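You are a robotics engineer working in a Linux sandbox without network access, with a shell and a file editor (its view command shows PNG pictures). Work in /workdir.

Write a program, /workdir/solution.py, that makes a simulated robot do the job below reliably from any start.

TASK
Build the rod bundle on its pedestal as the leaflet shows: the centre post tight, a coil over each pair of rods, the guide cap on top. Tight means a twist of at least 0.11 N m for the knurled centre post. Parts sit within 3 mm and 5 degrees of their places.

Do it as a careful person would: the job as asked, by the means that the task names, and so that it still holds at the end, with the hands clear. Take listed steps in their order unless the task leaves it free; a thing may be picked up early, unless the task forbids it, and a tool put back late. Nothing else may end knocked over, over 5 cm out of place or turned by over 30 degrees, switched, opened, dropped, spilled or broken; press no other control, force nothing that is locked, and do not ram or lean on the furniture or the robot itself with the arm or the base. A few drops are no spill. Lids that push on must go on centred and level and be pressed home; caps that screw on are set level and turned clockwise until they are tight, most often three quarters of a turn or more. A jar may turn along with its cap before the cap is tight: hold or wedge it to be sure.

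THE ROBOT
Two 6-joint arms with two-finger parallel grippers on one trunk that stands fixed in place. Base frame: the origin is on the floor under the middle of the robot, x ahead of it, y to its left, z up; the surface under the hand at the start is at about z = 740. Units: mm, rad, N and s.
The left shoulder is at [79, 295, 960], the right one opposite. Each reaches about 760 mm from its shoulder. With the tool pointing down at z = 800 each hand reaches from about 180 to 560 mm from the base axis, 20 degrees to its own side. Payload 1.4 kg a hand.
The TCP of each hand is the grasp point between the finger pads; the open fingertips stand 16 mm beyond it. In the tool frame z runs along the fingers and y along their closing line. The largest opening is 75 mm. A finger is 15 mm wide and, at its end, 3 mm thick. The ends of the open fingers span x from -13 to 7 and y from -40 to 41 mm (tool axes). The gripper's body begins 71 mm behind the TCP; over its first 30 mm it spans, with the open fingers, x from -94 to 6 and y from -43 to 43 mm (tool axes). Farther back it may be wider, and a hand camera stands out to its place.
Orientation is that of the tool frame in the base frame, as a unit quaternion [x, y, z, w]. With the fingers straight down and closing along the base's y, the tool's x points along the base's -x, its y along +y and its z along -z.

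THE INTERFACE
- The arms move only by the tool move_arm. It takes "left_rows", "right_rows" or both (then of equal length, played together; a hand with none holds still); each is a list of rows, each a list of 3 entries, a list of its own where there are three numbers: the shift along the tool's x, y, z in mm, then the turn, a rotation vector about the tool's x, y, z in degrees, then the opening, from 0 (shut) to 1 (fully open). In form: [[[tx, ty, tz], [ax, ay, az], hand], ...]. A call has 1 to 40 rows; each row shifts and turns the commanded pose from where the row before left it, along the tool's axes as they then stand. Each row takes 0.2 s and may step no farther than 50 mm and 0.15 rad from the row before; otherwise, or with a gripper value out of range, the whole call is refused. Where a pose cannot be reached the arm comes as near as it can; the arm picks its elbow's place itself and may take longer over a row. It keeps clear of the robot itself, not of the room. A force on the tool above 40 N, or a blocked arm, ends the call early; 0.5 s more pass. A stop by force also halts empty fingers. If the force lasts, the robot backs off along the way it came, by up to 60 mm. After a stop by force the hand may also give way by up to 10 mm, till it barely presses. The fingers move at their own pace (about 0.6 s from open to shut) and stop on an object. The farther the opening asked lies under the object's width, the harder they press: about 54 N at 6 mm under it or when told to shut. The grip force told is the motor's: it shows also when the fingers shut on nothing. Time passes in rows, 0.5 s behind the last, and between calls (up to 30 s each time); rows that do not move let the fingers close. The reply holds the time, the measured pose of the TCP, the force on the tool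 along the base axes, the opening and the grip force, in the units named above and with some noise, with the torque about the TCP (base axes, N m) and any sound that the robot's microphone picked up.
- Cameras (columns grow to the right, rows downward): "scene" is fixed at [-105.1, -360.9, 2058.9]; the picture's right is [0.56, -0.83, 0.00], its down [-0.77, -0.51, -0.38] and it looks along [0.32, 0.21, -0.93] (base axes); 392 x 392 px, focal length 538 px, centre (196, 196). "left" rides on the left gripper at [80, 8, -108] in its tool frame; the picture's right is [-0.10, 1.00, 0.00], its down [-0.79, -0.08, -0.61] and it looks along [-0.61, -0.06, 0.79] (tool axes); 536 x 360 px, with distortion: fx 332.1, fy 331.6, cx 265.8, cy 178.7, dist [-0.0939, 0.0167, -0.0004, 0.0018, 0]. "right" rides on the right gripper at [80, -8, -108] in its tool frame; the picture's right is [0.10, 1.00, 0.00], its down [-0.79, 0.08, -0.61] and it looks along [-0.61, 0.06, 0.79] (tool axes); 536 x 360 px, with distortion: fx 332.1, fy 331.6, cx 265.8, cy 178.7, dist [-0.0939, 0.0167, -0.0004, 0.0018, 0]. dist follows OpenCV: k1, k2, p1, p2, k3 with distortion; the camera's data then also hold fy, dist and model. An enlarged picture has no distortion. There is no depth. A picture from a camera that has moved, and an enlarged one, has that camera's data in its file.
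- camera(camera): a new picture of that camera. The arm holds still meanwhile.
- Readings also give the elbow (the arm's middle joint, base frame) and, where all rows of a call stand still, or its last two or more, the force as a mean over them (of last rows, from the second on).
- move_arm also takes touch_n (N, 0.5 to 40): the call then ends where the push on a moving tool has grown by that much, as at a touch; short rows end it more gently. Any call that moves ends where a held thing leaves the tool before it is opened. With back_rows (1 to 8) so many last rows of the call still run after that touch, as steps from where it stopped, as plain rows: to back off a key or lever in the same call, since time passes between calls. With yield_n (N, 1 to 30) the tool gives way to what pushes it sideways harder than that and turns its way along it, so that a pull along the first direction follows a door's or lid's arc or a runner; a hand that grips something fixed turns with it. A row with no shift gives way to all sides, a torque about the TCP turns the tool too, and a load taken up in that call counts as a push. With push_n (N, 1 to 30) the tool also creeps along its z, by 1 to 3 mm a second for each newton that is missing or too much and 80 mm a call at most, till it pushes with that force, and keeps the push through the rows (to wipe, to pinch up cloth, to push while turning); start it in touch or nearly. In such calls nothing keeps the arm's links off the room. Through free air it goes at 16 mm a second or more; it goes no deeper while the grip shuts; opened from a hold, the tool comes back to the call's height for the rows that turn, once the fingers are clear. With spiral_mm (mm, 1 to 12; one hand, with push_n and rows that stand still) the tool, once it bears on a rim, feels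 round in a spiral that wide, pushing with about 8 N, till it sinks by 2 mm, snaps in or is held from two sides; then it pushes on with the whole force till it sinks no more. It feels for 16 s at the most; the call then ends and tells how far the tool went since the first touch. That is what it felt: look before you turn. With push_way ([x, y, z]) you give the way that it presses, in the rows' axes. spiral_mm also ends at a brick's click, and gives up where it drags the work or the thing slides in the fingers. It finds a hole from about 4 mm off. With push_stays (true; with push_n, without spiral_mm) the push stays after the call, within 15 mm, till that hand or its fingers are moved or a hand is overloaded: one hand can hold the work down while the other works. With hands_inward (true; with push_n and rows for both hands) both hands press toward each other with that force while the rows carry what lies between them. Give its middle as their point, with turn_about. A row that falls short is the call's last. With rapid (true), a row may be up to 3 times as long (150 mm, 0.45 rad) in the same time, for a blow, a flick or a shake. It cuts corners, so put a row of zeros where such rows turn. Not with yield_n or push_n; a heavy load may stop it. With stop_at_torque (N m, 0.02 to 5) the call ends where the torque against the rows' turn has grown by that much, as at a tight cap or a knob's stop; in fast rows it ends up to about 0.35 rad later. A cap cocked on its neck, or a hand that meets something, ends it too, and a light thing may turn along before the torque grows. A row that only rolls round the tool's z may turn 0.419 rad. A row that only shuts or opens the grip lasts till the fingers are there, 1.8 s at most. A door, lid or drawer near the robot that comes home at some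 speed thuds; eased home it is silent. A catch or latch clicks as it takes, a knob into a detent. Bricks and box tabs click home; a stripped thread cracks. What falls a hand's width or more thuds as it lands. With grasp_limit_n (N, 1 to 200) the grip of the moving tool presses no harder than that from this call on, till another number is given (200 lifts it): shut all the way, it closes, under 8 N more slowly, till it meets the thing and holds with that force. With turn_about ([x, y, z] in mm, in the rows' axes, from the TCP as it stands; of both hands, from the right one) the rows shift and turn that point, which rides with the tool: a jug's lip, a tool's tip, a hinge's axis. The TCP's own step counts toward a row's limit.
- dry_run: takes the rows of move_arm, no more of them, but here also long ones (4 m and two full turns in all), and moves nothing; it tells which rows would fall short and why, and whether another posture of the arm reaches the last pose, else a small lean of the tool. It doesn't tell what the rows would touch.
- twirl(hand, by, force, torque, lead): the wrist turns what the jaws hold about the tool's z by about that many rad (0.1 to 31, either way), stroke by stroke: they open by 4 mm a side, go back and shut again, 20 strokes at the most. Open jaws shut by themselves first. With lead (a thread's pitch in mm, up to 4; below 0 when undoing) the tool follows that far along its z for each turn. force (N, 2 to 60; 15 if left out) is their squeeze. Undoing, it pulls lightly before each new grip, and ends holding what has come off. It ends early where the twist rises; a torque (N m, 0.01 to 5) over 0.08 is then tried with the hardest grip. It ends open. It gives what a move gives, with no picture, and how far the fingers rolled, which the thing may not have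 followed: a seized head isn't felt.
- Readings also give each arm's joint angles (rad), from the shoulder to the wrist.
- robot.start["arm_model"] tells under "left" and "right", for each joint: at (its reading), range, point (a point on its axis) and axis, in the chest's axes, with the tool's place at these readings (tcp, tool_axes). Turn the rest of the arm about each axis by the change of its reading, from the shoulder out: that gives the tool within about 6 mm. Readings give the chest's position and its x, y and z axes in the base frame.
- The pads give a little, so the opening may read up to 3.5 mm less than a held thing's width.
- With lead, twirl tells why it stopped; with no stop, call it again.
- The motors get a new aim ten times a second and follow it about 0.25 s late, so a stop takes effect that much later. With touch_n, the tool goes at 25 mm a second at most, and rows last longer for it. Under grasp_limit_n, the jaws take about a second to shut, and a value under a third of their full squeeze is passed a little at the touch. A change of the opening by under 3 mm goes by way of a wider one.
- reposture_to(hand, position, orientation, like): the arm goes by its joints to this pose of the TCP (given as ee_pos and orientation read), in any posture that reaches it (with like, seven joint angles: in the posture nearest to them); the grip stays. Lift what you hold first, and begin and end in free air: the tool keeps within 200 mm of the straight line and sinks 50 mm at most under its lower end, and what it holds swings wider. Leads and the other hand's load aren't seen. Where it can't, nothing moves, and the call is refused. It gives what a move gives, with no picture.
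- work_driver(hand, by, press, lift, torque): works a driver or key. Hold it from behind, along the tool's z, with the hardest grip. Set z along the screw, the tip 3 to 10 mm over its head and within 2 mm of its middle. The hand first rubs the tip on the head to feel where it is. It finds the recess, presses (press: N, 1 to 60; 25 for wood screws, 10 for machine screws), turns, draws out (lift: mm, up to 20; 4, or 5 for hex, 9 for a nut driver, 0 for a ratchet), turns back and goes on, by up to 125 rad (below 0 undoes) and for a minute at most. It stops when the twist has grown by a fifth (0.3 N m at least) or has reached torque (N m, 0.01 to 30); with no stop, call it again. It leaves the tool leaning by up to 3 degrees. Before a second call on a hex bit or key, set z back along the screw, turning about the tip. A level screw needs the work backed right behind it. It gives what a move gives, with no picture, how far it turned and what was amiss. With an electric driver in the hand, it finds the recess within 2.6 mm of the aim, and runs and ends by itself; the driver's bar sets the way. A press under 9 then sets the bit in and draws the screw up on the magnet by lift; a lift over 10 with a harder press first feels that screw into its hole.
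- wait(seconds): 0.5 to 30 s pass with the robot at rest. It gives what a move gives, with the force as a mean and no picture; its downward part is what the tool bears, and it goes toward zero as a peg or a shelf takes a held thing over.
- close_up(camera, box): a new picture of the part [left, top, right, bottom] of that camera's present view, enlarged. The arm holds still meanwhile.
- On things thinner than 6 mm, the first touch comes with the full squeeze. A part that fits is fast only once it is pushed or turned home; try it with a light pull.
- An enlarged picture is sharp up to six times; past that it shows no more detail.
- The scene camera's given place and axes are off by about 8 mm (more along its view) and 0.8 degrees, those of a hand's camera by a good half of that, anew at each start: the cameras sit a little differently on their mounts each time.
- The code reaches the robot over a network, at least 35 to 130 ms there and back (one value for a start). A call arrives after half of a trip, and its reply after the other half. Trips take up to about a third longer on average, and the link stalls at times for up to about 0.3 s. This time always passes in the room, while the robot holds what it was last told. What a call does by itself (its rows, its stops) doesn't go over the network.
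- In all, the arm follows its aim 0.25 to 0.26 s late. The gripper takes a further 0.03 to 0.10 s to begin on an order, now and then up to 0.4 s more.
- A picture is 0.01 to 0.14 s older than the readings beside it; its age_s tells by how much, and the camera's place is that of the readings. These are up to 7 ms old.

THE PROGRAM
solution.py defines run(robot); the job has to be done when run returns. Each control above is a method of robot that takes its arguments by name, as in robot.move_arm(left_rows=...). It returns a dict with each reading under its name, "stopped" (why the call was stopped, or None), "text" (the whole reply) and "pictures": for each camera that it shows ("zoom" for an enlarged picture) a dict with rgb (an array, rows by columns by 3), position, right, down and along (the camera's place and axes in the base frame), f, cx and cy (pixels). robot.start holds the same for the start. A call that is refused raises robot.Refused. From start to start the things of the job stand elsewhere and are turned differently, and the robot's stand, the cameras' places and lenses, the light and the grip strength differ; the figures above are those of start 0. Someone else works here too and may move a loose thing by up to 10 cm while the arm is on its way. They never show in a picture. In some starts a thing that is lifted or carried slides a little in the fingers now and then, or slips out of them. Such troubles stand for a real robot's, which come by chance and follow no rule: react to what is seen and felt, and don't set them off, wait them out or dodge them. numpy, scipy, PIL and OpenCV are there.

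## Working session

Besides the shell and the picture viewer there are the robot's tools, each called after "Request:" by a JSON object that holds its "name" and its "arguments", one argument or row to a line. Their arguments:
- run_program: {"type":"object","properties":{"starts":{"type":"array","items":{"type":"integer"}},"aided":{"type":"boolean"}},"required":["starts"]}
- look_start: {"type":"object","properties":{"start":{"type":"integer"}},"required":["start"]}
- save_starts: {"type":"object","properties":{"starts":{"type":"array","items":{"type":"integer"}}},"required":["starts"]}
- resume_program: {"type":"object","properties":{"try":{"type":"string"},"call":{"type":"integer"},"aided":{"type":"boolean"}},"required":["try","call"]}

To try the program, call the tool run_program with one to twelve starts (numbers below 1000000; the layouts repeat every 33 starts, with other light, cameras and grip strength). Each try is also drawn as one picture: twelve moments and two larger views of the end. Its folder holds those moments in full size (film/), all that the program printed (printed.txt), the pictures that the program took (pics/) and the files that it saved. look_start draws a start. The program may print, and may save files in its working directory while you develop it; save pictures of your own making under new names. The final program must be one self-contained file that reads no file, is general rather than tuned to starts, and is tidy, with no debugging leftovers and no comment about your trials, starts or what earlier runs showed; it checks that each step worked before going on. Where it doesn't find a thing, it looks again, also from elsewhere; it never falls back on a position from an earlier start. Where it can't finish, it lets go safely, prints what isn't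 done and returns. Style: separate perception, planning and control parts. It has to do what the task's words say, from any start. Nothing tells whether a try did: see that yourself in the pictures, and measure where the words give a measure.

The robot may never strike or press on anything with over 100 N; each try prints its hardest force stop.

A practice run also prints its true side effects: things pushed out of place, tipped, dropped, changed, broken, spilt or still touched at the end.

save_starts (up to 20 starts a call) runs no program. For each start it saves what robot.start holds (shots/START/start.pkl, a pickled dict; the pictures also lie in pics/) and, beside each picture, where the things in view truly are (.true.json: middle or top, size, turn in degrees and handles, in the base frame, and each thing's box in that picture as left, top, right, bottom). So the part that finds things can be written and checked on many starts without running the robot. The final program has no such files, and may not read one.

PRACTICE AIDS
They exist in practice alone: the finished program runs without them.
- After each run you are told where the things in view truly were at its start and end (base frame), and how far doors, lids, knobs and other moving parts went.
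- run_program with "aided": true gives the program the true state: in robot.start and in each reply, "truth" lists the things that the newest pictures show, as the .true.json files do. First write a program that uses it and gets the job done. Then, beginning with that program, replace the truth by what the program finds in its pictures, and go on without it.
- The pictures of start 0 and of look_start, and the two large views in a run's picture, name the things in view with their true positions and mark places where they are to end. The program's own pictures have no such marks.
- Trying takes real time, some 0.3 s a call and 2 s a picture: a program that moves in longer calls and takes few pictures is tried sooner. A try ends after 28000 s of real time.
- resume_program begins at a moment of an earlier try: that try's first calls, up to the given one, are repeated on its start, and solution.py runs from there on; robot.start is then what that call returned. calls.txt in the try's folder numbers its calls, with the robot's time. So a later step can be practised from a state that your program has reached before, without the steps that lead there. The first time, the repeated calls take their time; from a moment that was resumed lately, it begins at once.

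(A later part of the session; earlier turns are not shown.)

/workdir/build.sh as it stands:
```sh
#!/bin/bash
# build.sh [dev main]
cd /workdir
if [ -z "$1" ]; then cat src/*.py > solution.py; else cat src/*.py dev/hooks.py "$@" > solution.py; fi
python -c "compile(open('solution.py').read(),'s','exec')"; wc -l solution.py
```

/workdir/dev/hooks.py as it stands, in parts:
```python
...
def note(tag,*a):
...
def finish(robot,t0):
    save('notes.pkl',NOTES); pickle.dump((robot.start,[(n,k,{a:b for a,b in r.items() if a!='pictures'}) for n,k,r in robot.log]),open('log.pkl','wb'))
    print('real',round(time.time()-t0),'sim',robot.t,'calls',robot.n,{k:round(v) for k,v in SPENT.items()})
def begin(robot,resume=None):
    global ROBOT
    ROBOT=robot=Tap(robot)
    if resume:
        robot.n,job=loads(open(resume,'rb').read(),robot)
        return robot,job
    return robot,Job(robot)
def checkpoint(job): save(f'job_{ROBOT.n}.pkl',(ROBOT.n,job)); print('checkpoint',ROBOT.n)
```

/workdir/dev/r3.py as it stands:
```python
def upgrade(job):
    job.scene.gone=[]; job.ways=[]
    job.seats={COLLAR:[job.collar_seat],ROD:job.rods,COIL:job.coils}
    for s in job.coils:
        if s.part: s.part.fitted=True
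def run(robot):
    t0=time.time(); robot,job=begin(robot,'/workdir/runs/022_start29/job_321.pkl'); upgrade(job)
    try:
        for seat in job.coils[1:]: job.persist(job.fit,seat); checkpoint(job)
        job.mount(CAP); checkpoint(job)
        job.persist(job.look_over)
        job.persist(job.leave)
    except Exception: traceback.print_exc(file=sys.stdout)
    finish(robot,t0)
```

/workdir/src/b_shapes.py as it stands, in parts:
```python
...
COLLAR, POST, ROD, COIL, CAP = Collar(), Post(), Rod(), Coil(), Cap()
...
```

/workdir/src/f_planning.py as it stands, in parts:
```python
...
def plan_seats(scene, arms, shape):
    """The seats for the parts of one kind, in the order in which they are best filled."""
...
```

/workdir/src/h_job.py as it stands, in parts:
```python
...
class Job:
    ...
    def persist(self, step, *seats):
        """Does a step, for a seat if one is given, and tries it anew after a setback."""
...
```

```bash
cd /workdir && head -n 330 src/h_job.py
```

```text
# =====================================================================================
# The job
# =====================================================================================
class Unfinished(Exception):
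    """A step failed for good."""


class Job:
    TIGHT = 0.25  # N m; well over the twist asked, as the reading includes the wrist's friction
    PECKS = 9
    PARK = {"left": -0.25, "right": -0.5}  # swing of each arm at rest
    TRIES = 7
    # Swing, yaw and pitch in degrees, radius and height of the poses from which a hand surveys its side.
    SURVEY = ((0, 50, 10, 300, 290), (30, 25, 20, 340, 260), (30, -75, 10, 260, 260), (0, -100, 0, 340, 260),
              (0, -50, 10, 260, 260))

    def __init__(self, robot):
        self.arms = [Arm(robot, "left"), Arm(robot, "right")]
        self.scene = Scene()
        self.pedestal = None
        self.seats = {}  # the seats of each kind of part
        self.last_place = np.array([400.0, 0.0, TABLE_Z])
        self.ways = []  # the ways of looking that were tried for the present step

    def park(self, arm):
        goal = arm.raised(self.PARK[arm.side])
        if abs(arm.joints - goal).max() > 0.1:
            arm.travel(self.scene, goal)

    def nearest(self, point):
        """The arms, the nearest to a point first."""
        return sorted(self.arms, key=lambda arm: distance(arm.kinematics.base, point))

    def take_over(self, arm):
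        """Clears the way for one arm."""
        for other in self.arms:
            if other is not arm:
                self.park(other)

    # ---- getting to know the table
    def sweep(self, arm):
        """Wide pictures from high up, each with its joint angles."""
        self.take_over(arm)
        shots = []
        for swing, yaw, pitch, radius, height in self.SURVEY:
            arm.travel(self.scene, arm.raised(swing * DEG, yaw * DEG, pitch * DEG, radius, height), Gripper.FULL)
            shots.append((arm.look(), arm.joints))
        return shots

    def find_fingers(self, arm, shots):
        """Corrects the place of the camera on the hand by where it sees the fingers."""
        steady = copy(shots[0][0])
        steady.image = np.mean([view.image for view, _ in shots], axis=0)
        steady.camera, steady.hidden = arm.mount, 0 * steady.hidden
        fingers = find_fingertips(steady, arm.width)
        if fingers.score < 0.6:
            return False
        arm.mount = inverse(fingers.pose) @ arm.mount
        return True

    def sight_pedestal(self, arm, view, joints, place, floors):
        seen = recognise(view, arm.palette.masks(view)["cream"], PEDESTAL, place, PEDESTAL.postures, floors, 2)
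        if seen is None or seen.score < 0.7 or len(visible_edges(view, PEDESTAL, seen.pose)) < 110:
            return []
        return [Sighting(arm.kinematics, joints, replace(seen, pose=arm.mount @ inverse(view.camera) @ seen.pose))]

    def wide_views(self, shots):
        views = [(arm, arm.reseat(view, joints)) for arm in shots for view, joints in shots[arm]]
        return [(view, arm.palette.masks(view)) for arm, view in views]

    def take_stock(self, shots):
        """Lists the things that the wide pictures of both arms show."""
        views = self.wide_views(shots)
        self.scene.bounds, self.scene.spots = table_bounds(views), bare_spots(views)
        self.scene.things = [self.pedestal, find_leaflet(views)]
        for shape in (RACK, COLLAR, POST, CAP, COIL):
            update_stock(self.scene, views, shape)
        for rack in self.scene.loose(RACK):
            self.scene.things += racked_rods(rack)

    def prepare(self):
        shots, sightings = {}, []
        for arm in self.arms:
            arm.set_opening(Gripper.FULL)
            shots[arm] = self.sweep(arm)
            arm.palette = Palette([view for view, _ in shots[arm]])
            self.find_fingers(arm, shots[arm])
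            for view, joints in shots[arm]:
                view = arm.reseat(view, joints)
                for place in blob_places(view, arm.palette.masks(view)["cream"], PEDESTAL):
                    sightings += self.sight_pedestal(arm, view, joints, place, TABLE_Z + np.arange(-45, 46, 15))
        self.pedestal = calibrate(sightings)
        self.take_stock(shots)
        for arm in self.arms[::-1]:
            self.take_over(arm)
            centre = self.pedestal.pose[:3, 3]
            options, _ = viewpoints(self.scene, arm, centre, (230, 280, 330), gap=38)
            for q in spread_out(options, 7):
                arm.travel(self.scene, q)
                view = arm.look(centre, 230)
                sightings += self.sight_pedestal(arm, view, arm.joints, centre, TABLE_Z + np.arange(-15, 16, 15))
            self.pedestal = calibrate(sightings)
        self.take_stock(shots)

    def lookouts(self):
        """Arms and joint angles to search from: around the place of the last work, then all over the table."""
        arms = self.nearest(self.last_place)
        spot = np.r_[self.last_place[:2], TABLE_Z]
        for _ in range(3):
            yield arms[0], side_view(self.scene, arms[0], spot, self.ways, 0.3, (300, 380))
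            self.ways.append(spot - (arms[0].tool @ arms[0].mount)[:3, 3])
        for arm in arms:
            for swing, yaw, pitch, radius, height in self.SURVEY:
                yield arm, arm.raised(swing * DEG, yaw * DEG, pitch * DEG, radius, height)

    def search(self, shape):
        """Looks over the table until all parts of a kind are known."""
        views = []
        for arm, joints in self.lookouts():
            self.take_over(arm)
            arm.travel(self.scene, joints, Gripper.FULL)
            view = arm.look()
            note("search", view)
            views = [(view, arm.palette.masks(view))] + views[:2]
            if shape is not ROD:
                update_stock(self.scene, views[:1], shape, upset=True)
            elif len(views) > 1:
                if self.scene.missing(RACK):
                    update_stock(self.scene, views[:1], RACK)
                update_rods(self.scene, views)
            if self.scene.missing(shape) <= 0:
                return

    # ---- close looks
    def among(self, view, target=None):
        """A view with all that may hide a thing in it."""
        loads = [arm.load for arm in self.arms if arm.held is not None and arm.held is not target]
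        return view.among([thing for thing in self.scene.things + loads if thing is not target])

    def see(self, view, thing, mm=1.5, degrees=1.0):
        """A known thing as a view shows it."""
        seen = refit(self.among(view, thing), thing, mm, degrees)
        note("see", self.among(view, thing), seen, (replace(thing),), untwist(inverse(thing.pose) @ seen.pose))
        return seen

    def aligned(self, view, bases=None):
        """A view with its camera put right by the pedestal and the collar, as far as it shows them."""
        view = copy(view)
        for base in bases or [self.pedestal] + self.scene.fitted(COLLAR):
            seen = self.see(view, base, 1.5, 0.4)
            if seen.score > 0.6 and seen.found > 35:
                view.camera = base.pose @ inverse(seen.pose) @ view.camera
        return view

    def close_look(self, arm, thing, unlike=()):
        """A view of a thing from a side that is new for this step, and its masks."""
        self.take_over(arm)
        arm.travel(self.scene, side_view(self.scene, arm, thing.middle, [*unlike, *self.ways]), Gripper.FULL)
        view = self.scene.unhidden(arm.look(thing.middle, 60 + thing.shape.size), thing)
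        self.ways.append(thing.middle - view.eye)
        return view, arm.palette.masks(view)

    def inspect(self, arm, part, unlike):
        """Finds out from close by how a part lies.  For a rod in the rack, the rack tells that."""
        racks = [rack for rack in self.scene.loose(RACK) if part.shape is ROD and rack.distance(part.pose[:3, 3]) < -4]
        subject = racks[0] if racks else part
        shape, rods = subject.shape, [rod for rod in self.scene.loose(ROD) if racks and subject.distance(rod.pose[:3, 3]) < -4]
        view, masks = first = self.close_look(arm, subject, unlike)
        floors = (TABLE_Z + 8,) if racks else self.scene.floors(shape, subject.middle)
        seen = refit_nearby(view, subject, 1.5, 1.5)
        note("inspect", view, seen, (replace(subject),))
        for postures in (shape.postures, shape.upsets) if shape is not ROD else ():
            if seen.score < 0.88 and len(postures):
                seen = max(seen, recognise(view, masks[shape.colour], shape, subject.middle, postures, floors) or seen,
                           key=lambda fit: fit.score)
                note("inspect", view, seen)
        if seen.score < 0.85 and not racks and masks[shape.colour].any():
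            views = [first, self.close_look(arm, seen if seen.score > 0.5 else subject)]
            fits = [fit_in_all([view for view, _ in views], seen)]
            if fits[0].score < 0.85:
                fits.append(trace_rod(self.scene, views, views[1][0], views[1][0].project(apply(seen.pose, UP * ROD.BLUE)))
                            if shape is ROD else recognise_anyhow(views, shape, seen.middle) or fits[0])
            seen = max(fits, key=merit)
            note("inspect1", views[0][0], seen)
            note("inspect2", views[1][0], seen)
        if seen.score < 0.5:
            for thing in [subject] + rods:
                self.scene.forget(thing)
            raise Setback(f"the {shape.name} isn't where it was")
        subject.pose, subject.cov, subject.score, subject.inspected = seen.pose, seen.cov, seen.score, True
        for rod in rods:
            racked = min(racked_rods(subject), key=lambda other: distance(other.middle, rod.middle))
            rod.pose, rod.cov, rod.inspected = racked.pose, racked.cov, True

    def check_hold(self, arm, view):
        """Measures how the part sits in the hand."""
        if not arm.holds:
            raise Setback(f"the {arm.held.shape.name} slipped out of the fingers")
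        before = arm.held
        arm.held = fit_held(self.among(view, arm.held), arm.palette.masks(view), arm.tool, arm.held)
        note("held", self.among(view, arm.held), arm.load, (arm.tool, before), untwist(shift(-PAD) @ arm.held.pose @ inverse(before.pose) @ shift(PAD)))

    def confirm(self, view, seat):
        """Whether an aligned view shows a part in its seat; its pose is brought up to date."""
        part = seat.part
        seen = fit_edges(self.among(view, part), Thing(part.shape, seat.pose, spread(seat.pose, *part.shape.play, seat.pose)))
        note("confirm", self.among(view, part), seen, untwist(inverse(seat.pose) @ seen.pose), float(np.sqrt(seen.cov[5, 5]) / DEG))
        if seen.score < 0.6 or seen.found < 20 or seen.tilt > 5 * DEG or distance(seen.middle, apply(seat.pose, part.shape.middle)) > 3.5:
            return False
        if part.shape is COIL and seen.cov[5, 5] > (0.8 * DEG) ** 2:
            return False
        part.pose, part.cov = seen.pose, spread(seen.pose, 0.3, 0.3)
        return True

    def review(self, seats, arm=None):
        """Looks from several sides until each part is seen in its seat; gives the seats where it isn't."""
        middle, ways = np.mean([seat.part.middle for seat in seats], axis=0), []
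        first = arm or self.nearest(middle)[0]
        for arm in [first] * 3 + [other for other in self.arms if other is not first] * 2:
            if not seats:
                break
            self.take_over(arm)
            aside = (np.mean([seat.part.middle for seat in seats], axis=0) - self.pedestal.middle) * (1, 1, 0)
            from_behind = [unit(aside) - UP] if np.linalg.norm(aside) > 15 else []
            arm.travel(self.scene, side_view(self.scene, arm, middle, ways + from_behind, 0.8), Gripper.FULL)
            view = self.aligned(arm.look(middle, 170))
            ways.append(middle - view.eye)
            seats = [seat for seat in seats if not self.confirm(view, seat)]
        return seats

    # ---- taking a part
    def choose(self, seat):
        """The loose part that is best taken for a seat, seen from close by, and the way to take it."""
        shape, target = seat.shape, seat.pose[:3, 3]
        if self.scene.missing(shape) > 0:
            self.search(shape)
        parts = sorted(self.scene.loose(shape), key=lambda part: distance(part.middle, target * (0, 1, 1)))
        if not parts:
            raise Setback(f"no {shape.name} is to be seen")
        grasp, part = plan_fetch(self.scene, self.arms, parts[:2 if shape is ROD else 4], seat)
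        self.last_place = part.middle
        if not part.inspected:
            eyes = [(rise(LIFT) @ part.pose @ grasp.frame @ grasp.arm.mount)[:3, 3]] if grasp.arm else []
            self.inspect(grasp.arm or self.nearest(part.middle)[0], part, [part.middle - eye for eye in eyes])
            grasp, part = plan_fetch(self.scene, self.arms, [part], seat)
        if grasp.arm is None:
            self.push(plan_freeing(self.scene, self.arms, part), part)
            self.scene.things.remove(part)
            raise Setback(f"the {shape.name} had to be pushed clear")
        return grasp, part

    def push(self, push, part):
        """Pushes a part with shut fingers, aiming by a look from just above."""
        arm = push.arm
        if arm is None:
            raise Setback(f"the {part.shape.name} is out of the fingers' reach")
        self.take_over(arm)
        note("push", arm.side, push.cost, push.way, push.length, push.touch[:3, 2], push.touch[:3, 0])
        arm.travel(self.scene, arm.kinematics.joints(rise(LIFT) @ push.pose(-RUN_UP)), 0.0)
        arm.anchor()
        arm.straight(rise(20.0) @ push.pose(-RUN_UP), rest=2)
        view = arm.look(part.middle, 150)
        drift = view.camera @ inverse(self.aligned(view, [self.pedestal, *self.scene.fitted(COLLAR), part]).camera)
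        push = replace(push, touch=shift(apply(drift, part.middle) - part.middle) @ push.touch)
        arm.straight(push.pose(-RUN_UP), 6.0)
        arm.settle(push.pose(-RUN_UP), 1.0, TIP, 2)
        arm.straight(push.pose(push.length), max(2.0, push.length / 8))
        note("pushed", apply(arm.tool, TIP) - apply(push.pose(push.length), TIP), arm.force)
        arm.anchor()
        arm.straight(push.pose(push.length - RUN_UP - 2), 4.0)
        arm.straight(rise(LIFT) @ arm.tool)

    def take(self, grasp, part):
        arm, shape = grasp.arm, part.shape
        self.take_over(arm)
        note("grasp", grasp, part)
        arm.travel(self.scene, arm.kinematics.joints(rise(LIFT) @ part.pose @ grasp.frame), grasp.opening)
        view = self.among(arm.look(part.middle, 30 + shape.size), part)
        seen = refit_nearby(view, part, 1.5, 1.0)
        note("above", view, seen, (replace(part),), untwist(inverse(part.pose) @ seen.pose))
        if seen.score < 0.5:
            self.scene.forget(part)
            raise Setback(f"the {shape.name} isn't where it was")
        part.pose, part.cov, part.inspected = seen.pose, seen.cov, False
        goal = part.pose @ grasp.frame
        arm.anchor()
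        arm.straight(rise(20.0) @ goal)
        arm.straight(goal, 6.0)
        miss = arm.settle(goal, 2.0, PAD, 2)
        arm.set_opening(0, grasp_limit_n=200)
        note("closed", miss, arm.width, untwist(inverse(goal) @ arm.tool))
        if abs(arm.width + 1 - grasp.width) > 3:
            arm.set_opening(grasp.opening)
            raise Setback(f"the fingers missed the {shape.name}")
        self.scene.things.remove(part)
        arm.held, arm.gripped = pinched(shape, inverse(arm.tool) @ part.pose, grasp.frame), arm.width
        arm.relax()
        arm.bearing = shape.weight
        arm.straight(rise(LIFT) @ arm.tool)

    # ---- fitting a part
    def line_up(self, arm, seat):
        """Looks at the held part and its seat.  Gives the seat as it is seen, and how far its mouth lies aside."""
        mouth = apply(seat.pose, seat.shape.foot + UP * seat.entry)
        points = np.vstack([*arm.load.pieces(), circle(40, mouth, 12), circle(40, mouth - 30 * UP, 12)])
        view = arm.look((points.min(0) + points.max(0)) / 2, 0.75 * distance(points.min(0), points.max(0)))
        self.check_hold(arm, view)
        base = seat.base and self.see(view, seat.base, 1.5, 0.5)
        seen = replace(seat, base=base) if base and base.score > 0.5 and base.found > 25 else seat
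        leans = []
        for rod in seat.rods:
            upright = seen.pose @ inverse(seat.pose) @ shift(rod.pose[:3, 3])
            fit = fit_edges(self.among(view, rod), Thing(ROD, upright, spread(upright, 0.7, (1.5, 1.5, 0.1))))
            note("tip", self.among(view, rod), fit, fit.top - apply(upright, UP * ROD.LENGTH))
            if fit.score > 0.5 and fit.found > 12:
                leans.append(fit.top - apply(upright, UP * ROD.LENGTH))
        return seen, np.mean(leans or [np.zeros(3)], axis=0) * (1, 1, 0)

    def enter(self, arm, seat):
        """Pecks with the held part until it sinks into its seat; a look at each miss corrects the aim.

        Gives the seat as it was last seen and the pose of the tool for it, or nothing."""
        before = arm.load
        seen, aside = self.line_up(arm, seat)
        aim = shift(aside) @ rise(seat.entry) @ seen.pose @ inverse(arm.held.pose)
        inside, lowest = max(seat.entry - 5, seat.entry / 2, 3), aim[2, 3] - 10
        arm.anchor()
        for peck in range(self.PECKS):
```

```bash
cd /workdir && tail -n +331 src/h_job.py
```

```text
            if distance(arm.load.middle, before.middle) > 5 or angle_between(arm.load.pose[:3, 2], before.pose[:3, 2]) > 4 * DEG:
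                break
            arm.peck(aim)
            note("peck", arm.load.pose[:3, 3] - (rise(seat.entry) @ seen.pose)[:3, 3], arm.force)
            if inside < seen.height(arm.load) < inside + 2.5:
                arm.straight(rise(-9.0) @ aim)
                note("more", arm.load.pose[:3, 3] - (rise(seat.entry) @ seen.pose)[:3, 3], arm.force)
            if seen.height(arm.load) < inside:
                return seen, shift(-aside) @ rise(-seat.entry) @ aim
            before = arm.load
            seen, aside = self.line_up(arm, seat)
            mouth, foot = apply(seen.pose, seat.shape.foot + UP * seat.entry) + aside, apply(arm.load.pose, seat.shape.foot)
            if foot[2] > mouth[2] + 2.5:
                aim = rise(max(-4.0, lowest - aim[2, 3])) @ aim
            elif seat.shape is ROD:
                sight = foot - (arm.tool @ arm.mount)[:3, 3]
                foot = foot + sight * (mouth[2] - foot[2]) / sight[2]
            stray = 1.1 * np.sqrt(max(peck - 1, 0)) * turn("z", 2.4 * peck)[:3, 0]
            yaw = untwist(inverse(arm.load.pose) @ seen.pose)[5]
            note("miss", foot - mouth, yaw / DEG)
            aim = shift((mouth - foot) * (1, 1, 0) + stray) @ turned_about(aim, turn("z", yaw), foot)
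        return None, None

    def sink(self, arm, seat, goal, drop):
        """Lowers a part that has entered its seat, down to where it is let go; tells whether it got there."""
        arm.bearing = seat.shape.weight if drop else arm.bearing
        start = max(seat.entry - 8, drop)
        for level in np.linspace(start, drop, int(np.ceil((start - drop) / 35)) + 1)[1:]:
            arm.straight(rise(level) @ goal, 7.0)
            note("sink", arm.load.pose[:3, 3] - seat.pose[:3, 3], level, arm.force)
            if seat.height(arm.load) > level + 9:
                return False
        return True

    def place(self, arm, seat):
        """Puts the held part into a seat and lets it go."""
        for attempt in range(3):
            held, drop, cost = plan_seating(self.scene, arm, seat)
            if not np.isfinite(cost):
                raise Setback(f"the {seat.shape.name} can't be fitted as it is held")
            arm.held = held
            note("place", seat.shape.name, seat.pose[:3, 3], drop, cost)
            arm.travel(self.scene, arm.kinematics.joints(rise(seat.entry + HOVER) @ seat.pose @ inverse(held.pose)))
            seen, goal = self.enter(arm, seat)
            if seen and self.sink(arm, seen, goal, drop):
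                break
            arm.bearing = seat.shape.weight
            arm.straight(rise(max(seat.entry + HOVER - seat.height(arm.load), 0.0)) @ arm.kinematics.tool(arm.wanted))
        else:
            raise Setback(f"the {seat.shape.name} doesn't go in")
        arm.relax()
        arm.held = None
        arm.set_opening(arm.width + 1 + RELEASE)
        arm.anchor()
        self.presume(seat)
        arm.straight(rise(seat.clear_height(drop) - drop) @ arm.tool)

    def presume(self, seat):
        """Counts a part as being in a seat."""
        seat.part = Thing(seat.shape, seat.pose, spread(seat.pose, 1.0, 1.0), inspected=True,
                          fitted=seat in self.seats[seat.shape])
        self.scene.things.append(seat.part)

    def lay_down(self, arm):
        """Puts the held part on the table in whatever way it sits in the fingers."""
        goal = plan_laying_down(self.scene, arm)
        arm.travel(self.scene, arm.kinematics.joints(rise(LIFT) @ goal))
        arm.anchor()
        arm.straight(goal, 6.0)
        self.last_place, arm.held, arm.bearing = arm.load.middle, None, 0.0
        arm.set_opening(arm.width + 1 + RELEASE)
        arm.straight(rise(LIFT) @ goal)

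    def deliver(self, seat):
        """Brings a part to a seat, if need be by way of a resting place; gives the arm that put it there."""
        for _ in range(4):
            if not any(arm.held for arm in self.arms):
                self.take(*self.choose(seat))
            arm = next(arm for arm in self.arms if arm.held)
            hold = [Grasp(0.0, arm, inverse(arm.held.pose), arm.width, arm.width)]
            onward = that_seat(self.scene, all_grasps(self.arms, seat.shape), seat)
            way, goal = plan_delivery(self.scene, hold, onward, seat)
            if way.arm is None:
                self.lay_down(arm)
                continue
            self.place(arm, goal)
            if goal is seat:
                return arm
        raise Setback(f"the {seat.shape.name} can't be brought to its place")

    def verify(self, seat, arm=None):
        """Makes sure that a part sits in its seat, first from where the arm that has worked on it stands."""
        if arm and self.confirm(self.aligned(arm.look(seat.part.middle, 190)), seat):
            return
        if self.review([seat], arm):
            self.scene.things.remove(seat.part)
            self.last_place, seat.part = seat.part.middle, None
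            raise Setback(f"the {seat.shape.name} isn't in its place")

    def square(self, seat, skew=3 * DEG):
        """Pushes a coil that has come to stand askew on its rods, until it is straight."""
        for extra in (0.7, 1.5, 2.5, 3.5):
            if abs(seat.skew) > skew:
                push = plan_squaring(self.scene, self.arms, seat, extra)
                self.push(push, seat.part)
                self.verify(seat, push.arm)

    def fit(self, seat):
        self.verify(seat, None if seat.part else self.deliver(seat))
        if seat.shape is COIL:
            self.square(seat)

    # ---- tightening the post
    def tighten(self, arm, post):
        """Turns the post by small steps with the hardest grip; tells whether the twist rose to TIGHT."""
        arm.set_opening(0, grasp_limit_n=200)
        arm.relax()
        twists = [0.0]
        while len(twists) < 14 and np.mean(twists[-2:]) < self.TIGHT:
            turned = turned_about(arm.kinematics.tool(arm.wanted), turn("z", -3 * DEG), post.middle)
            arm.follow([arm.kinematics.joints(turned)], rest=2, may_stop=True)
            twists.append(arm.moment[2])
        note("tighten", np.array(twists) * 100)
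        arm.relax()
        arm.set_opening(POST.LOOSE)
        return np.mean(twists[-2:]) >= self.TIGHT

    def screw_down(self, seat):
        """Turns the post, stroke by stroke, until it is tight; gives the arm that did it."""
        post = seat.part
        arm, tools = plan_stroke(self.scene, self.arms, post)
        note("stroke", arm.side, len(tools))
        self.take_over(arm)
        arm.travel(self.scene, arm.kinematics.joints(rise(LIFT) @ tools[0]), POST.LOOSE)
        arm.anchor()
        arm.straight(tools[0])
        start, turns, tight, stroke = seat.place[2, 3], 0.0, False, tools
        while turns < 7 and not tight:
            arm.settle(stroke[0], 2.0, PAD, 2)
            arm.set_opening(0, grasp_limit_n=20)
            if abs(arm.width + 1 - POST.grips[0].width) > 3:
                arm.set_opening(POST.LOOSE)
                raise Setback("the fingers missed the post")
            reply = arm.follow(arm.kinematics.joints(rise(-3.0) @ stroke[2::2]), rest=2, rapid=True, stop_at_torque=0.08,
                               may_stop=True)
            reached = int(np.argmin(angle_between(tools[:, :3, 1], arm.tool[:3, 1])))
            turns += max(reached, 10) * STROKE_STEP / 360
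            note("turn", turns, reply["stopped"] is not None, arm.width, arm.moment * 100)
            seat.place = rise(max(start - turns * POST.LEAD, COLLAR.HUB))
            post.pose, stroke = seat.pose, rise(seat.place[2, 3] - start) @ tools
            arm.relax()
            arm.set_opening(POST.LOOSE)
            arm.anchor()
            arm.follow(arm.kinematics.joints(stroke[:reached + 1:2][::-1]), rapid=True)
            if reply["stopped"] or start - turns * POST.LEAD < COLLAR.HUB - 0.4:
                arm.settle(stroke[0], 1.5, PAD, 2)
                tight = self.tighten(arm, post)
        arm.anchor()
        arm.straight(rise(LIFT) @ arm.tool)
        if not tight:
            raise Setback("the post doesn't get tight")
        seat.place = rise(COLLAR.HUB)
        post.pose = seat.pose
        return arm

    def screw_on(self, seat):
        if seat.part is None:
            seat.place = rise(COLLAR.HUB + POST.THREAD)
        self.fit(seat)
        arm = self.screw_down(seat)
        self.confirm(self.aligned(arm.look(seat.base.middle, 190), [self.pedestal]), self.seats[COLLAR][0])
        self.verify(seat, arm)

    # ---- setbacks
    def recover(self, seat):
        """Finds out whether the hands still hold what they took.  What slipped over its seat may be in it."""
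        for arm in self.arms:
            arm.anchor()
            if arm.held is not None:
                arm.follow([], rest=2)
                if not arm.holds:
                    self.last_place, arm.held, arm.bearing = arm.load.middle, None, 0.0
                    if seat and distance(self.last_place[:2], seat.pose[:2, 3]) < 20:
                        self.presume(seat)

    def persist(self, step, *seats):
        """Does a step, for a seat if one is given, and tries it anew after a setback."""
        self.ways, reason = [], None
        for _ in range(self.TRIES):
            try:
                if reason:
                    self.recover(*seats or [None])
                return step(*seats)
            except (Setback, np.linalg.LinAlgError) as setback:
                reason = str(setback)
                print(f"Setback: {reason}")
        raise Unfinished(reason)

    def leave(self):
        """Sets down what a hand still holds, and takes both hands away."""
        for arm in self.arms:
            if arm.holds:
                self.lay_down(arm)
        for arm in sorted(self.arms, key=lambda arm: abs(arm.tool[1, 3])):
            self.park(arm)

    # ---- the leaflet's steps
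    def mount(self, shape):
        self.seats[shape] = plan_seats(self.scene, self.arms, shape)
        for seat in self.seats[shape]:
            self.persist(self.screw_on if shape is POST else self.fit, seat)

    def look_over(self):
        """Checks the finished bundle."""
        amiss = self.review([seat for seats in self.seats.values() for seat in seats])
        if amiss:
            raise Unfinished("not seen in its place: " + ", ".join(seat.shape.name for seat in amiss))
        for seat in self.seats[COIL]:
            self.square(seat, 4 * DEG)
            if abs(seat.skew) > 5 * DEG:
                raise Unfinished("a coil stands askew")


def run(robot):
    job = Job(robot)
    steps = [("finding the parts", job.persist, job.prepare)]
    steps += [(f"fitting the {shape.name}" + "s" * (shape.count > 1), job.mount, shape)
              for shape in (COLLAR, POST, ROD, COIL, CAP)]
    steps += [("the last check", job.persist, job.look_over)]
    try:
        while steps:
            _, step, argument = steps[0]
            step(argument)
            steps.pop(0)
        print("The rod bundle is built.")
    except Exception as failure:
        print(f"Stopped: {failure}.  Not done: {', '.join(name for name, *_ in steps)}.")
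    try:
        job.persist(job.leave)
    except Unfinished as failure:
        print(f"The hands could not be taken away: {failure}.")
```

```bash
cd /workdir && cat > dev/m2.py <<'EOF'
def run(robot):
    t0=time.time(); robot,job=begin(robot)
    try:
        job.persist(job.prepare); checkpoint(job)
        for t in job.scene.things:
            if t.shape is not ROD: note('stock',t)
        rest(job)
    except Exception: traceback.print_exc(file=sys.stdout)
    finish(robot,t0)
EOF
cat >> dev/hooks.py <<'EOF'
def rest(job,shapes=None):
    for shape in shapes or (COLLAR,POST,ROD,COIL,CAP):
        if shape not in job.seats: job.seats[shape]=plan_seats(job.scene,job.arms,shape)
        for seat in job.seats[shape]:
            if seat.part is None:
                job.persist(job.screw_on if shape is POST else job.fit,seat); checkpoint(job)
    job.persist(job.look_over)
    job.persist(job.leave)
    print('BUILT')
EOF
./build.sh dev/r3.py
```

```text
2499 solution.py
```

Request:
{"name": "resume_program", "arguments": {
  "try": "022_start29",
  "call": 321,
  "aided": true
}}

```text
start 29: the program ran to its end; ended at 824 s after 159 calls; force stops 0; side effects: none; picture: runs/024_start29/film.png
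truly, at the start (base frame, mm): rod collar middle [266.0, -331.0, 776.0], turned -169.0 degrees; blue-tipped rod middle [386.0, 262.0, 810.0], turned -90.0 degrees; blue-tipped rod middle [386.0, 224.0, 810.0], turned -90.0 degrees; blue-tipped rod middle [386.0, 186.0, 810.0], turned -90.0 degrees; blue-tipped rod middle [386.0, 148.0, 810.0], turned -90.0 degrees; blue-tipped rod middle [430.0, 262.0, 810.0], turned -90.0 degrees; blue-tipped rod middle [430.0, 224.0, 810.0], turned -90.0 degrees; blue-tipped rod middle [430.0, 186.0, 810.0], turned -90.0 degrees; blue-tipped rod middle [430.0, 148.0, 810.0], turned -90.0 degrees; tied copper coil middle [623.0, 342.0, 757.0], turned -95.0 degrees; tied copper coil middle [479.0, 337.0, 757.0], turned 169.0 degrees; tied copper coil middle [481.0, 201.0, 762.0], turned 56.0 degrees; tied copper coil middle [213.0, 80.0, 757.0], turned -163.0 degrees; guide cap middle [412.0, -384.0, 762.0], turned 111.0 degrees; knurled centre post middle [229.0, -114.0, 772.0], turned -81.0 degrees; setting pedestal middle [380.0, -10.0, 761.0], turned -90.0 degrees
truly, at the end (base frame, mm): rod collar middle [380.0, -10.0, 805.0], turned 89.0 degrees; blue-tipped rod middle [352.0, -20.0, 846.0], turned -136.0 degrees; blue-tipped rod middle [390.0, 17.0, 846.0], turned -58.0 degrees; blue-tipped rod middle [389.0, -40.0, 846.0], turned -123.0 degrees; blue-tipped rod middle [408.0, -21.0, 846.0], turned 105.0 degrees; blue-tipped rod middle [352.0, -1.0, 846.0], turned 176.0 degrees; blue-tipped rod middle [371.0, 17.0, 846.0], turned -5.0 degrees; blue-tipped rod middle [370.0, -39.0, 846.0], turned -3.0 degrees; blue-tipped rod middle [409.0, -2.0, 846.0], turned -92.0 degrees; tied copper coil middle [380.0, -39.0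, 823.0], turned -93.0 degrees; tied copper coil middle [406.0, -10.0, 823.0], turned -178.0 degrees; tied copper coil middle [354.0, -9.0, 823.0], turned -2.0 degrees; tied copper coil middle [379.0, 16.0, 823.0], turned 91.0 degrees; guide cap middle [380.0, -13.0, 907.0], turned 179.0 degrees; knurled centre post middle [380.0, -10.0, 858.0], turned -127.0 degrees; setting pedestal middle [380.0, -10.0, 761.0], turned -90.0 degrees
31 [-0.  -0.5 -0.1  0.1 -0.1 -0. ]
[465 802s] pushed: [ 1.7  1.8 -2.6] [ 6.3 -1.1 -0.8]
[468 805s] see: pedestal [385.1 -10.6 756.4] tilt 0.2 sc 1.00/34 [ 1.   0.2  0.4  0.2  0.1 -0.3]
[468 805s] see: collar [384.8 -10.9 805.3] tilt 0.2 sc 0.92/24 [ 0.6  0.1 -0.1  0.  -0.1  0. ]
[468 805s] confirm: coil [411.3 -10.9 823. ] tilt 0.0 sc 0.78/32 [-1.3  0.2  0.  -0.1  0.   2.6] 1.30
[471 812s] see: pedestal [384.5 -10.4 755.9] tilt 0.4 sc 1.00/81 [ 0.4  0.4 -0.1  0.3 -0.2 -0.1]
[471 812s] see: collar [383.6 -11.6 804.7] tilt 0.3 sc 0.89/96 [-0.7 -0.5 -0.7 -0.4  0.   0. ]
[471 812s] confirm: coil [410.9 -11.  823. ] tilt 0.4 sc 0.92/44 [-1.7  0.1  0.1  0.2  0.2  1.7] 0.92
[473 814s] see: pedestal [383.2 -10.1 756. ] tilt 0.3 sc 1.00/49 [-0.8  0.7 -0.   0.3  0.1 -0.2]
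[473 814s] see: collar [384.1 -11.6 804.6] tilt 0.3 sc 0.93/90 [-0.1 -0.6 -0.8 -0.3 -0.1 -0. ]
[473 814s] confirm: coil [410.8 -11.1 822.9] tilt 0.3 sc 1.00/23 [-1.8 -0.  -0.1  0.  -0.2  2.4] 2.01
[475 816s] see: pedestal [383.5 -11.  754.9] tilt 0.3 sc 0.96/73 [-0.5 -0.2 -1.1  0.3  0.2 -0. ]
[475 816s] see: collar [384.5 -11.1 805.2] tilt 0.2 sc 0.89/102 [ 0.3 -0.1 -0.2 -0.2 -0.1  0. ]
[475 816s] confirm: coil [412.6 -11.1 823. ] tilt 0.1 sc 0.00/0 [0. 0. 0. 0. 0. 0.] 5.00
[478 822s] see: pedestal [384.2 -12.2 756. ] tilt 0.1 sc 1.00/47 [ 0.1 -1.3  0.  -0.1  0.   0.2]
[478 822s] see: collar [384.2 -10.2 804.8] tilt 0.4 sc 0.97/89 [-0.   0.8 -0.6  0.2 -0.3 -0. ]
[478 822s] confirm: coil [410.7 -10.9 822.9] tilt 0.2 sc 1.00/26 [-1.9  0.2 -0.  -0.2 -0.1  1.2] 2.05
[480 824s] see: pedestal [384.2 -10.8 755.6] tilt 0.3 sc 0.99/80 [ 0.1  0.1 -0.4 -0.1 -0.2 -0. ]
[480 824s] see: collar [383.7 -10.3 805. ] tilt 0.7 sc 0.95/108 [-0.5  0.7 -0.5  0.5  0.2  0. ]
[480 824s] confirm: coil [410.9 -11.2 823.1] tilt 0.1 sc 0.90/44 [-1.7 -0.1  0.1 -0.1  0.1  2.1] 0.80
Setback: the coil isn't in its place
Traceback (most recent call last):
  File "solution.py", line 2496, in run
    job.persist(job.look_over)
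    ~~~~~~~~~~~^^^^^^^^^^^^^^^
  File "solution.py", line 2362, in persist
    return step(*seats)
  File "solution.py", line 2384, in look_over
    amiss = self.review([seat for seats in self.seats.values() for seat in seats])
  File "solution.py", line 2058, in review
    middle, ways = np.mean([seat.part.middle for seat in seats], axis=0), []
                            ^^^^^^^^^^^^^^^^
AttributeError: 'NoneType' object has no attribute 'middle'
real 410 sim 824.3 calls 480 {'move_arm': 310, 'close_up': 52}
```

```bash
cd /workdir && grep -v " see: " runs/024_start29/printed.txt | cut -c1-190
```

```text
[323 552s] inspect: coil [627.4 340.1 757.1] tilt 0.0 sc 0.97/74
[323 552s] grasp: left cost 9.6 w 20/44 pitch 30 h 7 coil [627.4 340.1 757.1] tilt 0.0 sc 0.97/97
[325 555s] above: coil [627.4 340.1 757.1] tilt 0.0 sc 0.00/0 [0. 0. 0. 0. 0. 0.]
Setback: the coil isn't where it was
[327 557s] search: 
[329 560s] inspect: coil [624.7 399.3 758.3] tilt 0.8 sc 1.00/76
[329 560s] grasp: left cost 9.6 w 20/44 pitch 30 h 7 coil [624.7 399.3 758.3] tilt 0.8 sc 1.00/58
[331 563s] above: coil [625.1 399.4 757.6] tilt 0.5 sc 0.97/58 [ 0.  -0.5 -0.7  0.2  0.5 -0.3]
[336 569s] closed: 2.94 19.10 [ 1.3 -1.3  1.3  0.2  0.1  0. ]
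[338 571s] place: coil [383.8 -39.5 823. ] 56 8.13
[340 580s] held: coil [383.6 -40.7 943.2] tilt 0.8 sc 0.86/30 [ 0.7 -0.1  0.4  0.6 -0.9 -0.2]
[340 580s] tip: rod [393.6 -38.1 845.9] tilt 0.6 sc 0.81/21 [ 0.3  2.  -0. ]
[340 580s] tip: rod [374.1 -37.5 845.9] tilt 0.4 sc 0.72/38 [ 0.4  1.6 -0. ]
[341 582s] peck: [ 0.2  2.5 -6.3] [-4.6  4.  -1.2]
[342 584s] sink: [ 1.2  0.2 81. ] 74.00 [0.1 1.5 0.3]
[343 585s] sink: [ 1.2 -0.2 61.9] 56.00 [-0.7  1.1  1.4]
[347 589s] confirm: coil [383.8 -39.5 823. ] tilt 0.2 sc 0.00/0 [0. 0. 0. 0. 0. 0.] 5.00
[349 593s] confirm: coil [384.  -39.7 823. ] tilt 0.3 sc 0.92/46 [ 0.2  0.3  0.  -0.1 -0.2 -2.2] 0.79
checkpoint 349
[352 605s] inspect: coil [215.9  80.3 757.7] tilt 0.1 sc 0.99/75
[352 605s] grasp: right cost 13.8 w 20/36 pitch 40 h 7 coil [215.9  80.3 757.7] tilt 0.1 sc 0.99/110
   [353] move_arm {} STOP: None | right hand out of reach, approached as far as the arm can: row 8 (row 8: the arm would meet the robot's body; short by 4.0 mm and 0.105 rad) / right joints 
Setback: a pose was out of reach
[353 608s] grasp: right cost 13.8 w 20/36 pitch 40 h 7 coil [215.9  80.3 757.7] tilt 0.1 sc 0.99/110
[355 613s] above: coil [217.2  79.2 756.3] tilt 0.2 sc 1.00/56 [ 0.9 -1.4 -1.4 -0.1  0.1  0.5]
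[359 618s] closed: 1.54 18.90 [-1.2  1.   0.6  0.1 -0.3 -0.1]
[361 620s] place: coil [384.8  17.2 823.1] 56 9.08
[363 627s] held: coil [384.1  17.  948.1] tilt 1.1 sc 1.00/36 [ 0.3  0.2  0.3 -0.3 -0.1 -0.1]
[363 627s] tip: rod [394.7  17.2 846. ] tilt 0.1 sc 0.59/16 [ 0.1 -0.3 -0. ]
[363 627s] tip: rod [374.4  17.4 846.1] tilt 0.5 sc 0.57/26 [-0.9 -0.4  0.1]
[364 630s] peck: [-1.4 -0.6 -9.7] [-1.4 -1.6  0.6]
[365 631s] sink: [ 0.4  1.2 76.6] 74.00 [-0.2  0.2  1.4]
[366 632s] sink: [ 0.4  0.8 57.5] 56.00 [0.9 1.1 1.5]
[370 636s] confirm: coil [384.8  17.2 823.1] tilt 0.2 sc 0.00/0 [0. 0. 0. 0. 0. 0.] 5.00
[372 640s] confirm: coil [384.   18.7 822.9] tilt 0.3 sc 0.57/28 [ 1.5  0.8 -0.2 -0.  -0.1 -4.4] 1.57
[374 643s] confirm: coil [383.9  15.4 823. ] tilt 0.4 sc 0.83/19 [-1.8  0.9 -0.2  0.1 -0.1  4.8] 3.70
[376 648s] confirm: coil [384.8  17.2 823.1] tilt 0.2 sc 0.00/0 [0. 0. 0. 0. 0. 0.] 5.00
[379 655s] confirm: coil [382.9  16.5 823.4] tilt 0.2 sc 0.84/57 [-0.7  1.9  0.3  0.   0.  10.4] 0.57
[379 655s] push: left 2.32 [-0. -1. -0.] 5.25 [ 0.  -0.5 -0.9] [-1.  0. -0.]
[386 668s] pushed: [-0.1  1.6  0.8] [0.3 2.4 0.8]
[389 671s] confirm: coil [383.1  15.4 823.3] tilt 0.3 sc 0.92/55 [-1.9  1.6  0.1 -0.  -0.1  3. ] 0.81
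[392 678s] confirm: coil [382.8  15.2 823.2] tilt 0.3 sc 0.95/61 [-2.   1.9  0.1  0.  -0.1  2.6] 0.61
checkpoint 392
[394 680s] inspect: coil [498.  213.  754.9] tilt 84.6 sc 0.05/4
[394 680s] inspect: coil [482.8 198.7 762.1] tilt 15.8 sc 0.98/52
[394 680s] grasp: left cost 11.5 w 20/44 pitch 40 h 7 coil [482.8 198.7 762.1] tilt 15.8 sc 0.98/104
[396 682s] above: coil [483.2 199.9 761.5] tilt 17.0 sc 0.92/48 [ 1.3  0.3 -0.5  1.2  0.4 -0.4]
[399 686s] closed: 1.22 19.20 [-0.3 -0.8 -0.4 -0.1 -0.2  0. ]
[401 689s] place: coil [355.9 -10.6 823.1] 64 9.38
[403 694s] held: coil [356.5 -13.2 948.2] tilt 0.2 sc 1.00/35 [ 0.4  0.   0.2 -0.1 -0.  -0.3]
[403 694s] tip: rod [355.1 -19.4 845.9] tilt 0.8 sc 0.76/19 [-0.9  1.6 -0.2]
[403 694s] tip: rod [355.7   0.1 845.9] tilt 0.8 sc 0.83/34 [-0.8  1.6 -0.2]
[404 697s] peck: [ -4.9   4.3 -10.4] [ 1.3 -0.2  2.3]
[405 698s] sink: [-1.5  1.6 65. ] 64.00 [-0.8 -0.2  2.5]
[409 702s] confirm: coil [355.9 -10.6 823.1] tilt 0.2 sc 0.00/0 [0. 0. 0. 0. 0. 0.] 5.00
[411 707s] confirm: coil [355.7  -9.7 823. ] tilt 0.2 sc 0.69/36 [ 0.2 -0.9 -0.1 -0.   0.1  5.3] 0.88
[413 710s] confirm: coil [354.3  -9.6 822.8] tilt 0.5 sc 0.82/56 [ 1.6 -1.  -0.3 -0.2 -0.2 -4.2] 0.63
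[413 710s] push: left 2.15 [ 1. -0. -0.] 2.55 [ 0.2  0.1 -1. ] [0.9 0.3 0.3]
[420 725s] pushed: [-0.3  1.3  0.7] [-2.7  3.4  0. ]
[423 727s] confirm: coil [357.7 -10.  823. ] tilt 0.3 sc 0.94/45 [-1.8 -0.6 -0.1  0.2 -0.2 -0.8] 1.08
[425 734s] confirm: coil [358.   -9.9 823.1] tilt 0.3 sc 0.65/26 [-2.1 -0.8  0.   0.1 -0.1 -0.5] 1.11
[427 737s] confirm: coil [357.4  -9.8 823.1] tilt 0.2 sc 0.78/53 [-1.5 -0.8 -0.   0.1 -0.  -0.3] 0.66
checkpoint 427
[430 742s] inspect: cap [ 415.9 -387.4  762.1] tilt 7.4 sc 0.95/239
[430 742s] grasp: right cost 2.9 w 24/48 pitch 20 h 16 cap [ 415.9 -387.4  762.1] tilt 7.4 sc 0.95/232
[432 745s] above: cap [ 415.9 -387.4  761.4] tilt 7.0 sc 0.88/214 [ 0.1 -0.1 -0.7 -0.3 -0.3  0.1]
[435 749s] closed: 1.28 22.90 [ 0.7  0.9  0.6 -0.  -0.  -0. ]
[437 751s] place: cap [384.5 -11.3 898. ] 0 1.60
[439 759s] held: cap [383.4 -10.5 947.2] tilt 0.4 sc 0.89/178 [ 0.6  0.   0.2 -0.   0.2  0.2]
[439 759s] tip: rod [412.3 -21.4 845.9] tilt 0.0 sc 0.00/0 [0. 0. 0.]
[439 759s] tip: rod [393.5 -39.5 845.9] tilt 0.0 sc 0.00/0 [0. 0. 0.]
[439 759s] tip: rod [412.9  -1.7 845.9] tilt 0.0 sc 0.00/0 [0. 0. 0.]
[439 759s] tip: rod [373.7 -39.9 845.9] tilt 0.8 sc 0.75/39 [-0.4 -2.  -0. ]
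[439 759s] tip: rod [394.7  17.4 846. ] tilt 0.0 sc 0.00/0 [0. 0. 0.]
[439 759s] tip: rod [355.7 -20.6 846.1] tilt 0.2 sc 0.20/9 [ 0.1 -0.6 -0. ]
[439 759s] tip: rod [375.1  16.3 846.1] tilt 1.3 sc 0.50/11 [ 0.7 -2.6 -0. ]
[439 759s] tip: rod [356.2  -1.9 846.1] tilt 0.6 sc 0.78/38 [ 0.1 -1.7 -0. ]
[440 761s] peck: [-1.1 -3.8 -6.7] [3.9 3.5 1.2]
[441 762s] sink: [-0.5 -3.2 -1. ] 0.00 [-4.9 -4.5  0.6]
[445 766s] confirm: cap [384.  -13.2 906.6] tilt 0.8 sc 0.54/122 [-0.4 -1.8 -0.4  0.6 -0.4 -0.2] 0.36
[447 767s] confirm: cap [384.6 -12.5 907. ] tilt 0.8 sc 0.46/102 [ 0.2 -1.3 -0.1 -0.9 -0.2 -0.6] 0.27
[449 769s] confirm: cap [384.2 -13.4 906.4] tilt 1.2 sc 0.61/131 [-0.2 -2.2 -0.6 -1.3 -0.5 -0.1] 0.26
checkpoint 449
[451 771s] confirm: collar [384.2 -11.  805.4] tilt 0.1 sc 0.96/111 [ 0.2 -0.1 -0.1  0.1 -0.   0. ] 2.00
[451 771s] confirm: rod [413.1 -21.8 845.9] tilt 0.8 sc 0.62/20 [ 0.3 -0.2 -0.   0.6  0.2 -0. ] 0.10
[451 771s] confirm: rod [394.  -40.  845.9] tilt 0.6 sc 0.73/30 [ 0.1 -0.1 -0.   0.5 -0.   0. ] 0.10
[451 771s] confirm: rod [413.   -2.1 845.9] tilt 0.8 sc 0.64/14 [ 0.  -0.  -0.   0.6  0.3 -0. ] 0.10
[451 771s] confirm: rod [374.4 -39.8 845.9] tilt 0.5 sc 0.68/27 [-0.  -0.  -0.   0.4  0.  -0. ] 0.10
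[451 771s] confirm: rod [394.   17.3 846. ] tilt 0.1 sc 0.00/0 [0. 0. 0. 0. 0. 0.] 0.10
[451 771s] confirm: rod [356.1 -20.9 845.9] tilt 0.2 sc 0.65/24 [ 0.1 -0.   0.   0.   0.1  0. ] 0.10
[451 771s] confirm: rod [374.9  17.2 846. ] tilt 0.4 sc 0.33/6 [ 0.  -0.  -0.   0.   0.4  0. ] 0.10
[451 771s] confirm: rod [356.  -1. 846.] tilt 0.2 sc 0.59/16 [ 0.   0.   0.  -0.2  0.1  0. ] 0.10
[451 771s] confirm: coil [413. -11. 823.] tilt 0.0 sc 0.78/21 [ 0.4  0.1  0.  -0.1 -0.  -1.4] 2.00
[451 771s] confirm: coil [383.9 -39.8 823.1] tilt 0.4 sc 0.96/65 [ 0.4 -0.3  0.2 -0.2  0.2 -3.8] 0.51
[451 771s] confirm: coil [384.3  17.3 823. ] tilt 0.1 sc 0.00/0 [0. 0. 0. 0. 0. 0.] 5.00
[451 771s] confirm: coil [357.8 -10.4 823. ] tilt 0.2 sc 0.96/44 [-2.  -0.6  0.1 -0.1  0.  -1.7] 0.71
[451 771s] confirm: cap [385.1 -14.1 906.9] tilt 0.3 sc 0.92/215 [ 0.9 -2.9 -0.   0.1  0.3 -1.2] 0.16
[453 776s] confirm: rod [412.6  -1.4 846. ] tilt 0.1 sc 0.00/0 [0. 0. 0. 0. 0. 0.] 0.10
[453 776s] confirm: rod [393.5  17.1 846. ] tilt 0.5 sc 0.62/18 [-0.  -0.1 -0.   0.1 -0.5 -0. ] 0.10
[453 776s] confirm: rod [374.1  16.  845.9] tilt 1.4 sc 0.86/36 [-0.   0.  -0.1  1.3 -0.4 -0. ] 0.10
[453 776s] confirm: rod [355.3  -2.1 845.9] tilt 1.3 sc 0.80/44 [-0.1  0.3 -0.1  1.1 -0.5  0. ] 0.10
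[453 776s] confirm: coil [412.6 -11.1 823. ] tilt 0.1 sc 0.00/0 [0. 0. 0. 0. 0. 0.] 5.00
[453 776s] confirm: coil [383.3  14.9 823. ] tilt 0.1 sc 0.97/28 [-2.4  1.  -0.   0.   0.   2.6] 1.11
[455 778s] confirm: rod [412.2  -2.2 846. ] tilt 1.0 sc 0.76/22 [-0.  -0.   0.   0.8 -0.4 -0. ] 0.10
[455 778s] confirm: rod [393.5  16.8 846. ] tilt 0.7 sc 0.86/43 [-0.1 -0.1  0.   0.4 -0.5 -0. ] 0.10
[455 778s] confirm: coil [412.6 -11.1 823. ] tilt 0.1 sc 0.00/0 [0. 0. 0. 0. 0. 0.] 5.00
[455 778s] confirm: coil [382.9  15.5 823.3] tilt 0.0 sc 0.97/65 [-1.8  1.3  0.3  0.   0.1  1.2] 0.61
[458 789s] confirm: coil [412.  -10.4 822.8] tilt 0.1 sc 0.84/38 [-0.6  0.7 -0.1 -0.  -0.1  5.2] 0.67
[458 789s] push: left 4.05 [-1.  0. -0.] 2.98 [-0.2 -0.8 -0.6] [-0.7  0.6 -0.5]
[465 802s] pushed: [ 1.7  1.8 -2.6] [ 6.3 -1.1 -0.8]
[468 805s] confirm: coil [411.3 -10.9 823. ] tilt 0.0 sc 0.78/32 [-1.3  0.2  0.  -0.1  0.   2.6] 1.30
[471 812s] confirm: coil [410.9 -11.  823. ] tilt 0.4 sc 0.92/44 [-1.7  0.1  0.1  0.2  0.2  1.7] 0.92
[473 814s] confirm: coil [410.8 -11.1 822.9] tilt 0.3 sc 1.00/23 [-1.8 -0.  -0.1  0.  -0.2  2.4] 2.01
[475 816s] confirm: coil [412.6 -11.1 823. ] tilt 0.1 sc 0.00/0 [0. 0. 0. 0. 0. 0.] 5.00
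[478 822s] confirm: coil [410.7 -10.9 822.9] tilt 0.2 sc 1.00/26 [-1.9  0.2 -0.  -0.2 -0.1  1.2] 2.05
[480 824s] confirm: coil [410.9 -11.2 823.1] tilt 0.1 sc 0.90/44 [-1.7 -0.1  0.1 -0.1  0.1  2.1] 0.80
Setback: the coil isn't in its place
Traceback (most recent call last):
  File "solution.py", line 2496, in run
    job.persist(job.look_over)
    ~~~~~~~~~~~^^^^^^^^^^^^^^^
  File "solution.py", line 2362, in persist
    return step(*seats)
  File "solution.py", line 2384, in look_over
    amiss = self.review([seat for seats in self.seats.values() for seat in seats])
  File "solution.py", line 2058, in review
    middle, ways = np.mean([seat.part.middle for seat in seats], axis=0), []
                            ^^^^^^^^^^^^^^^^
AttributeError: 'NoneType' object has no attribute 'middle'
real 410 sim 824.3 calls 480 {'move_arm': 310, 'close_up': 52}
```

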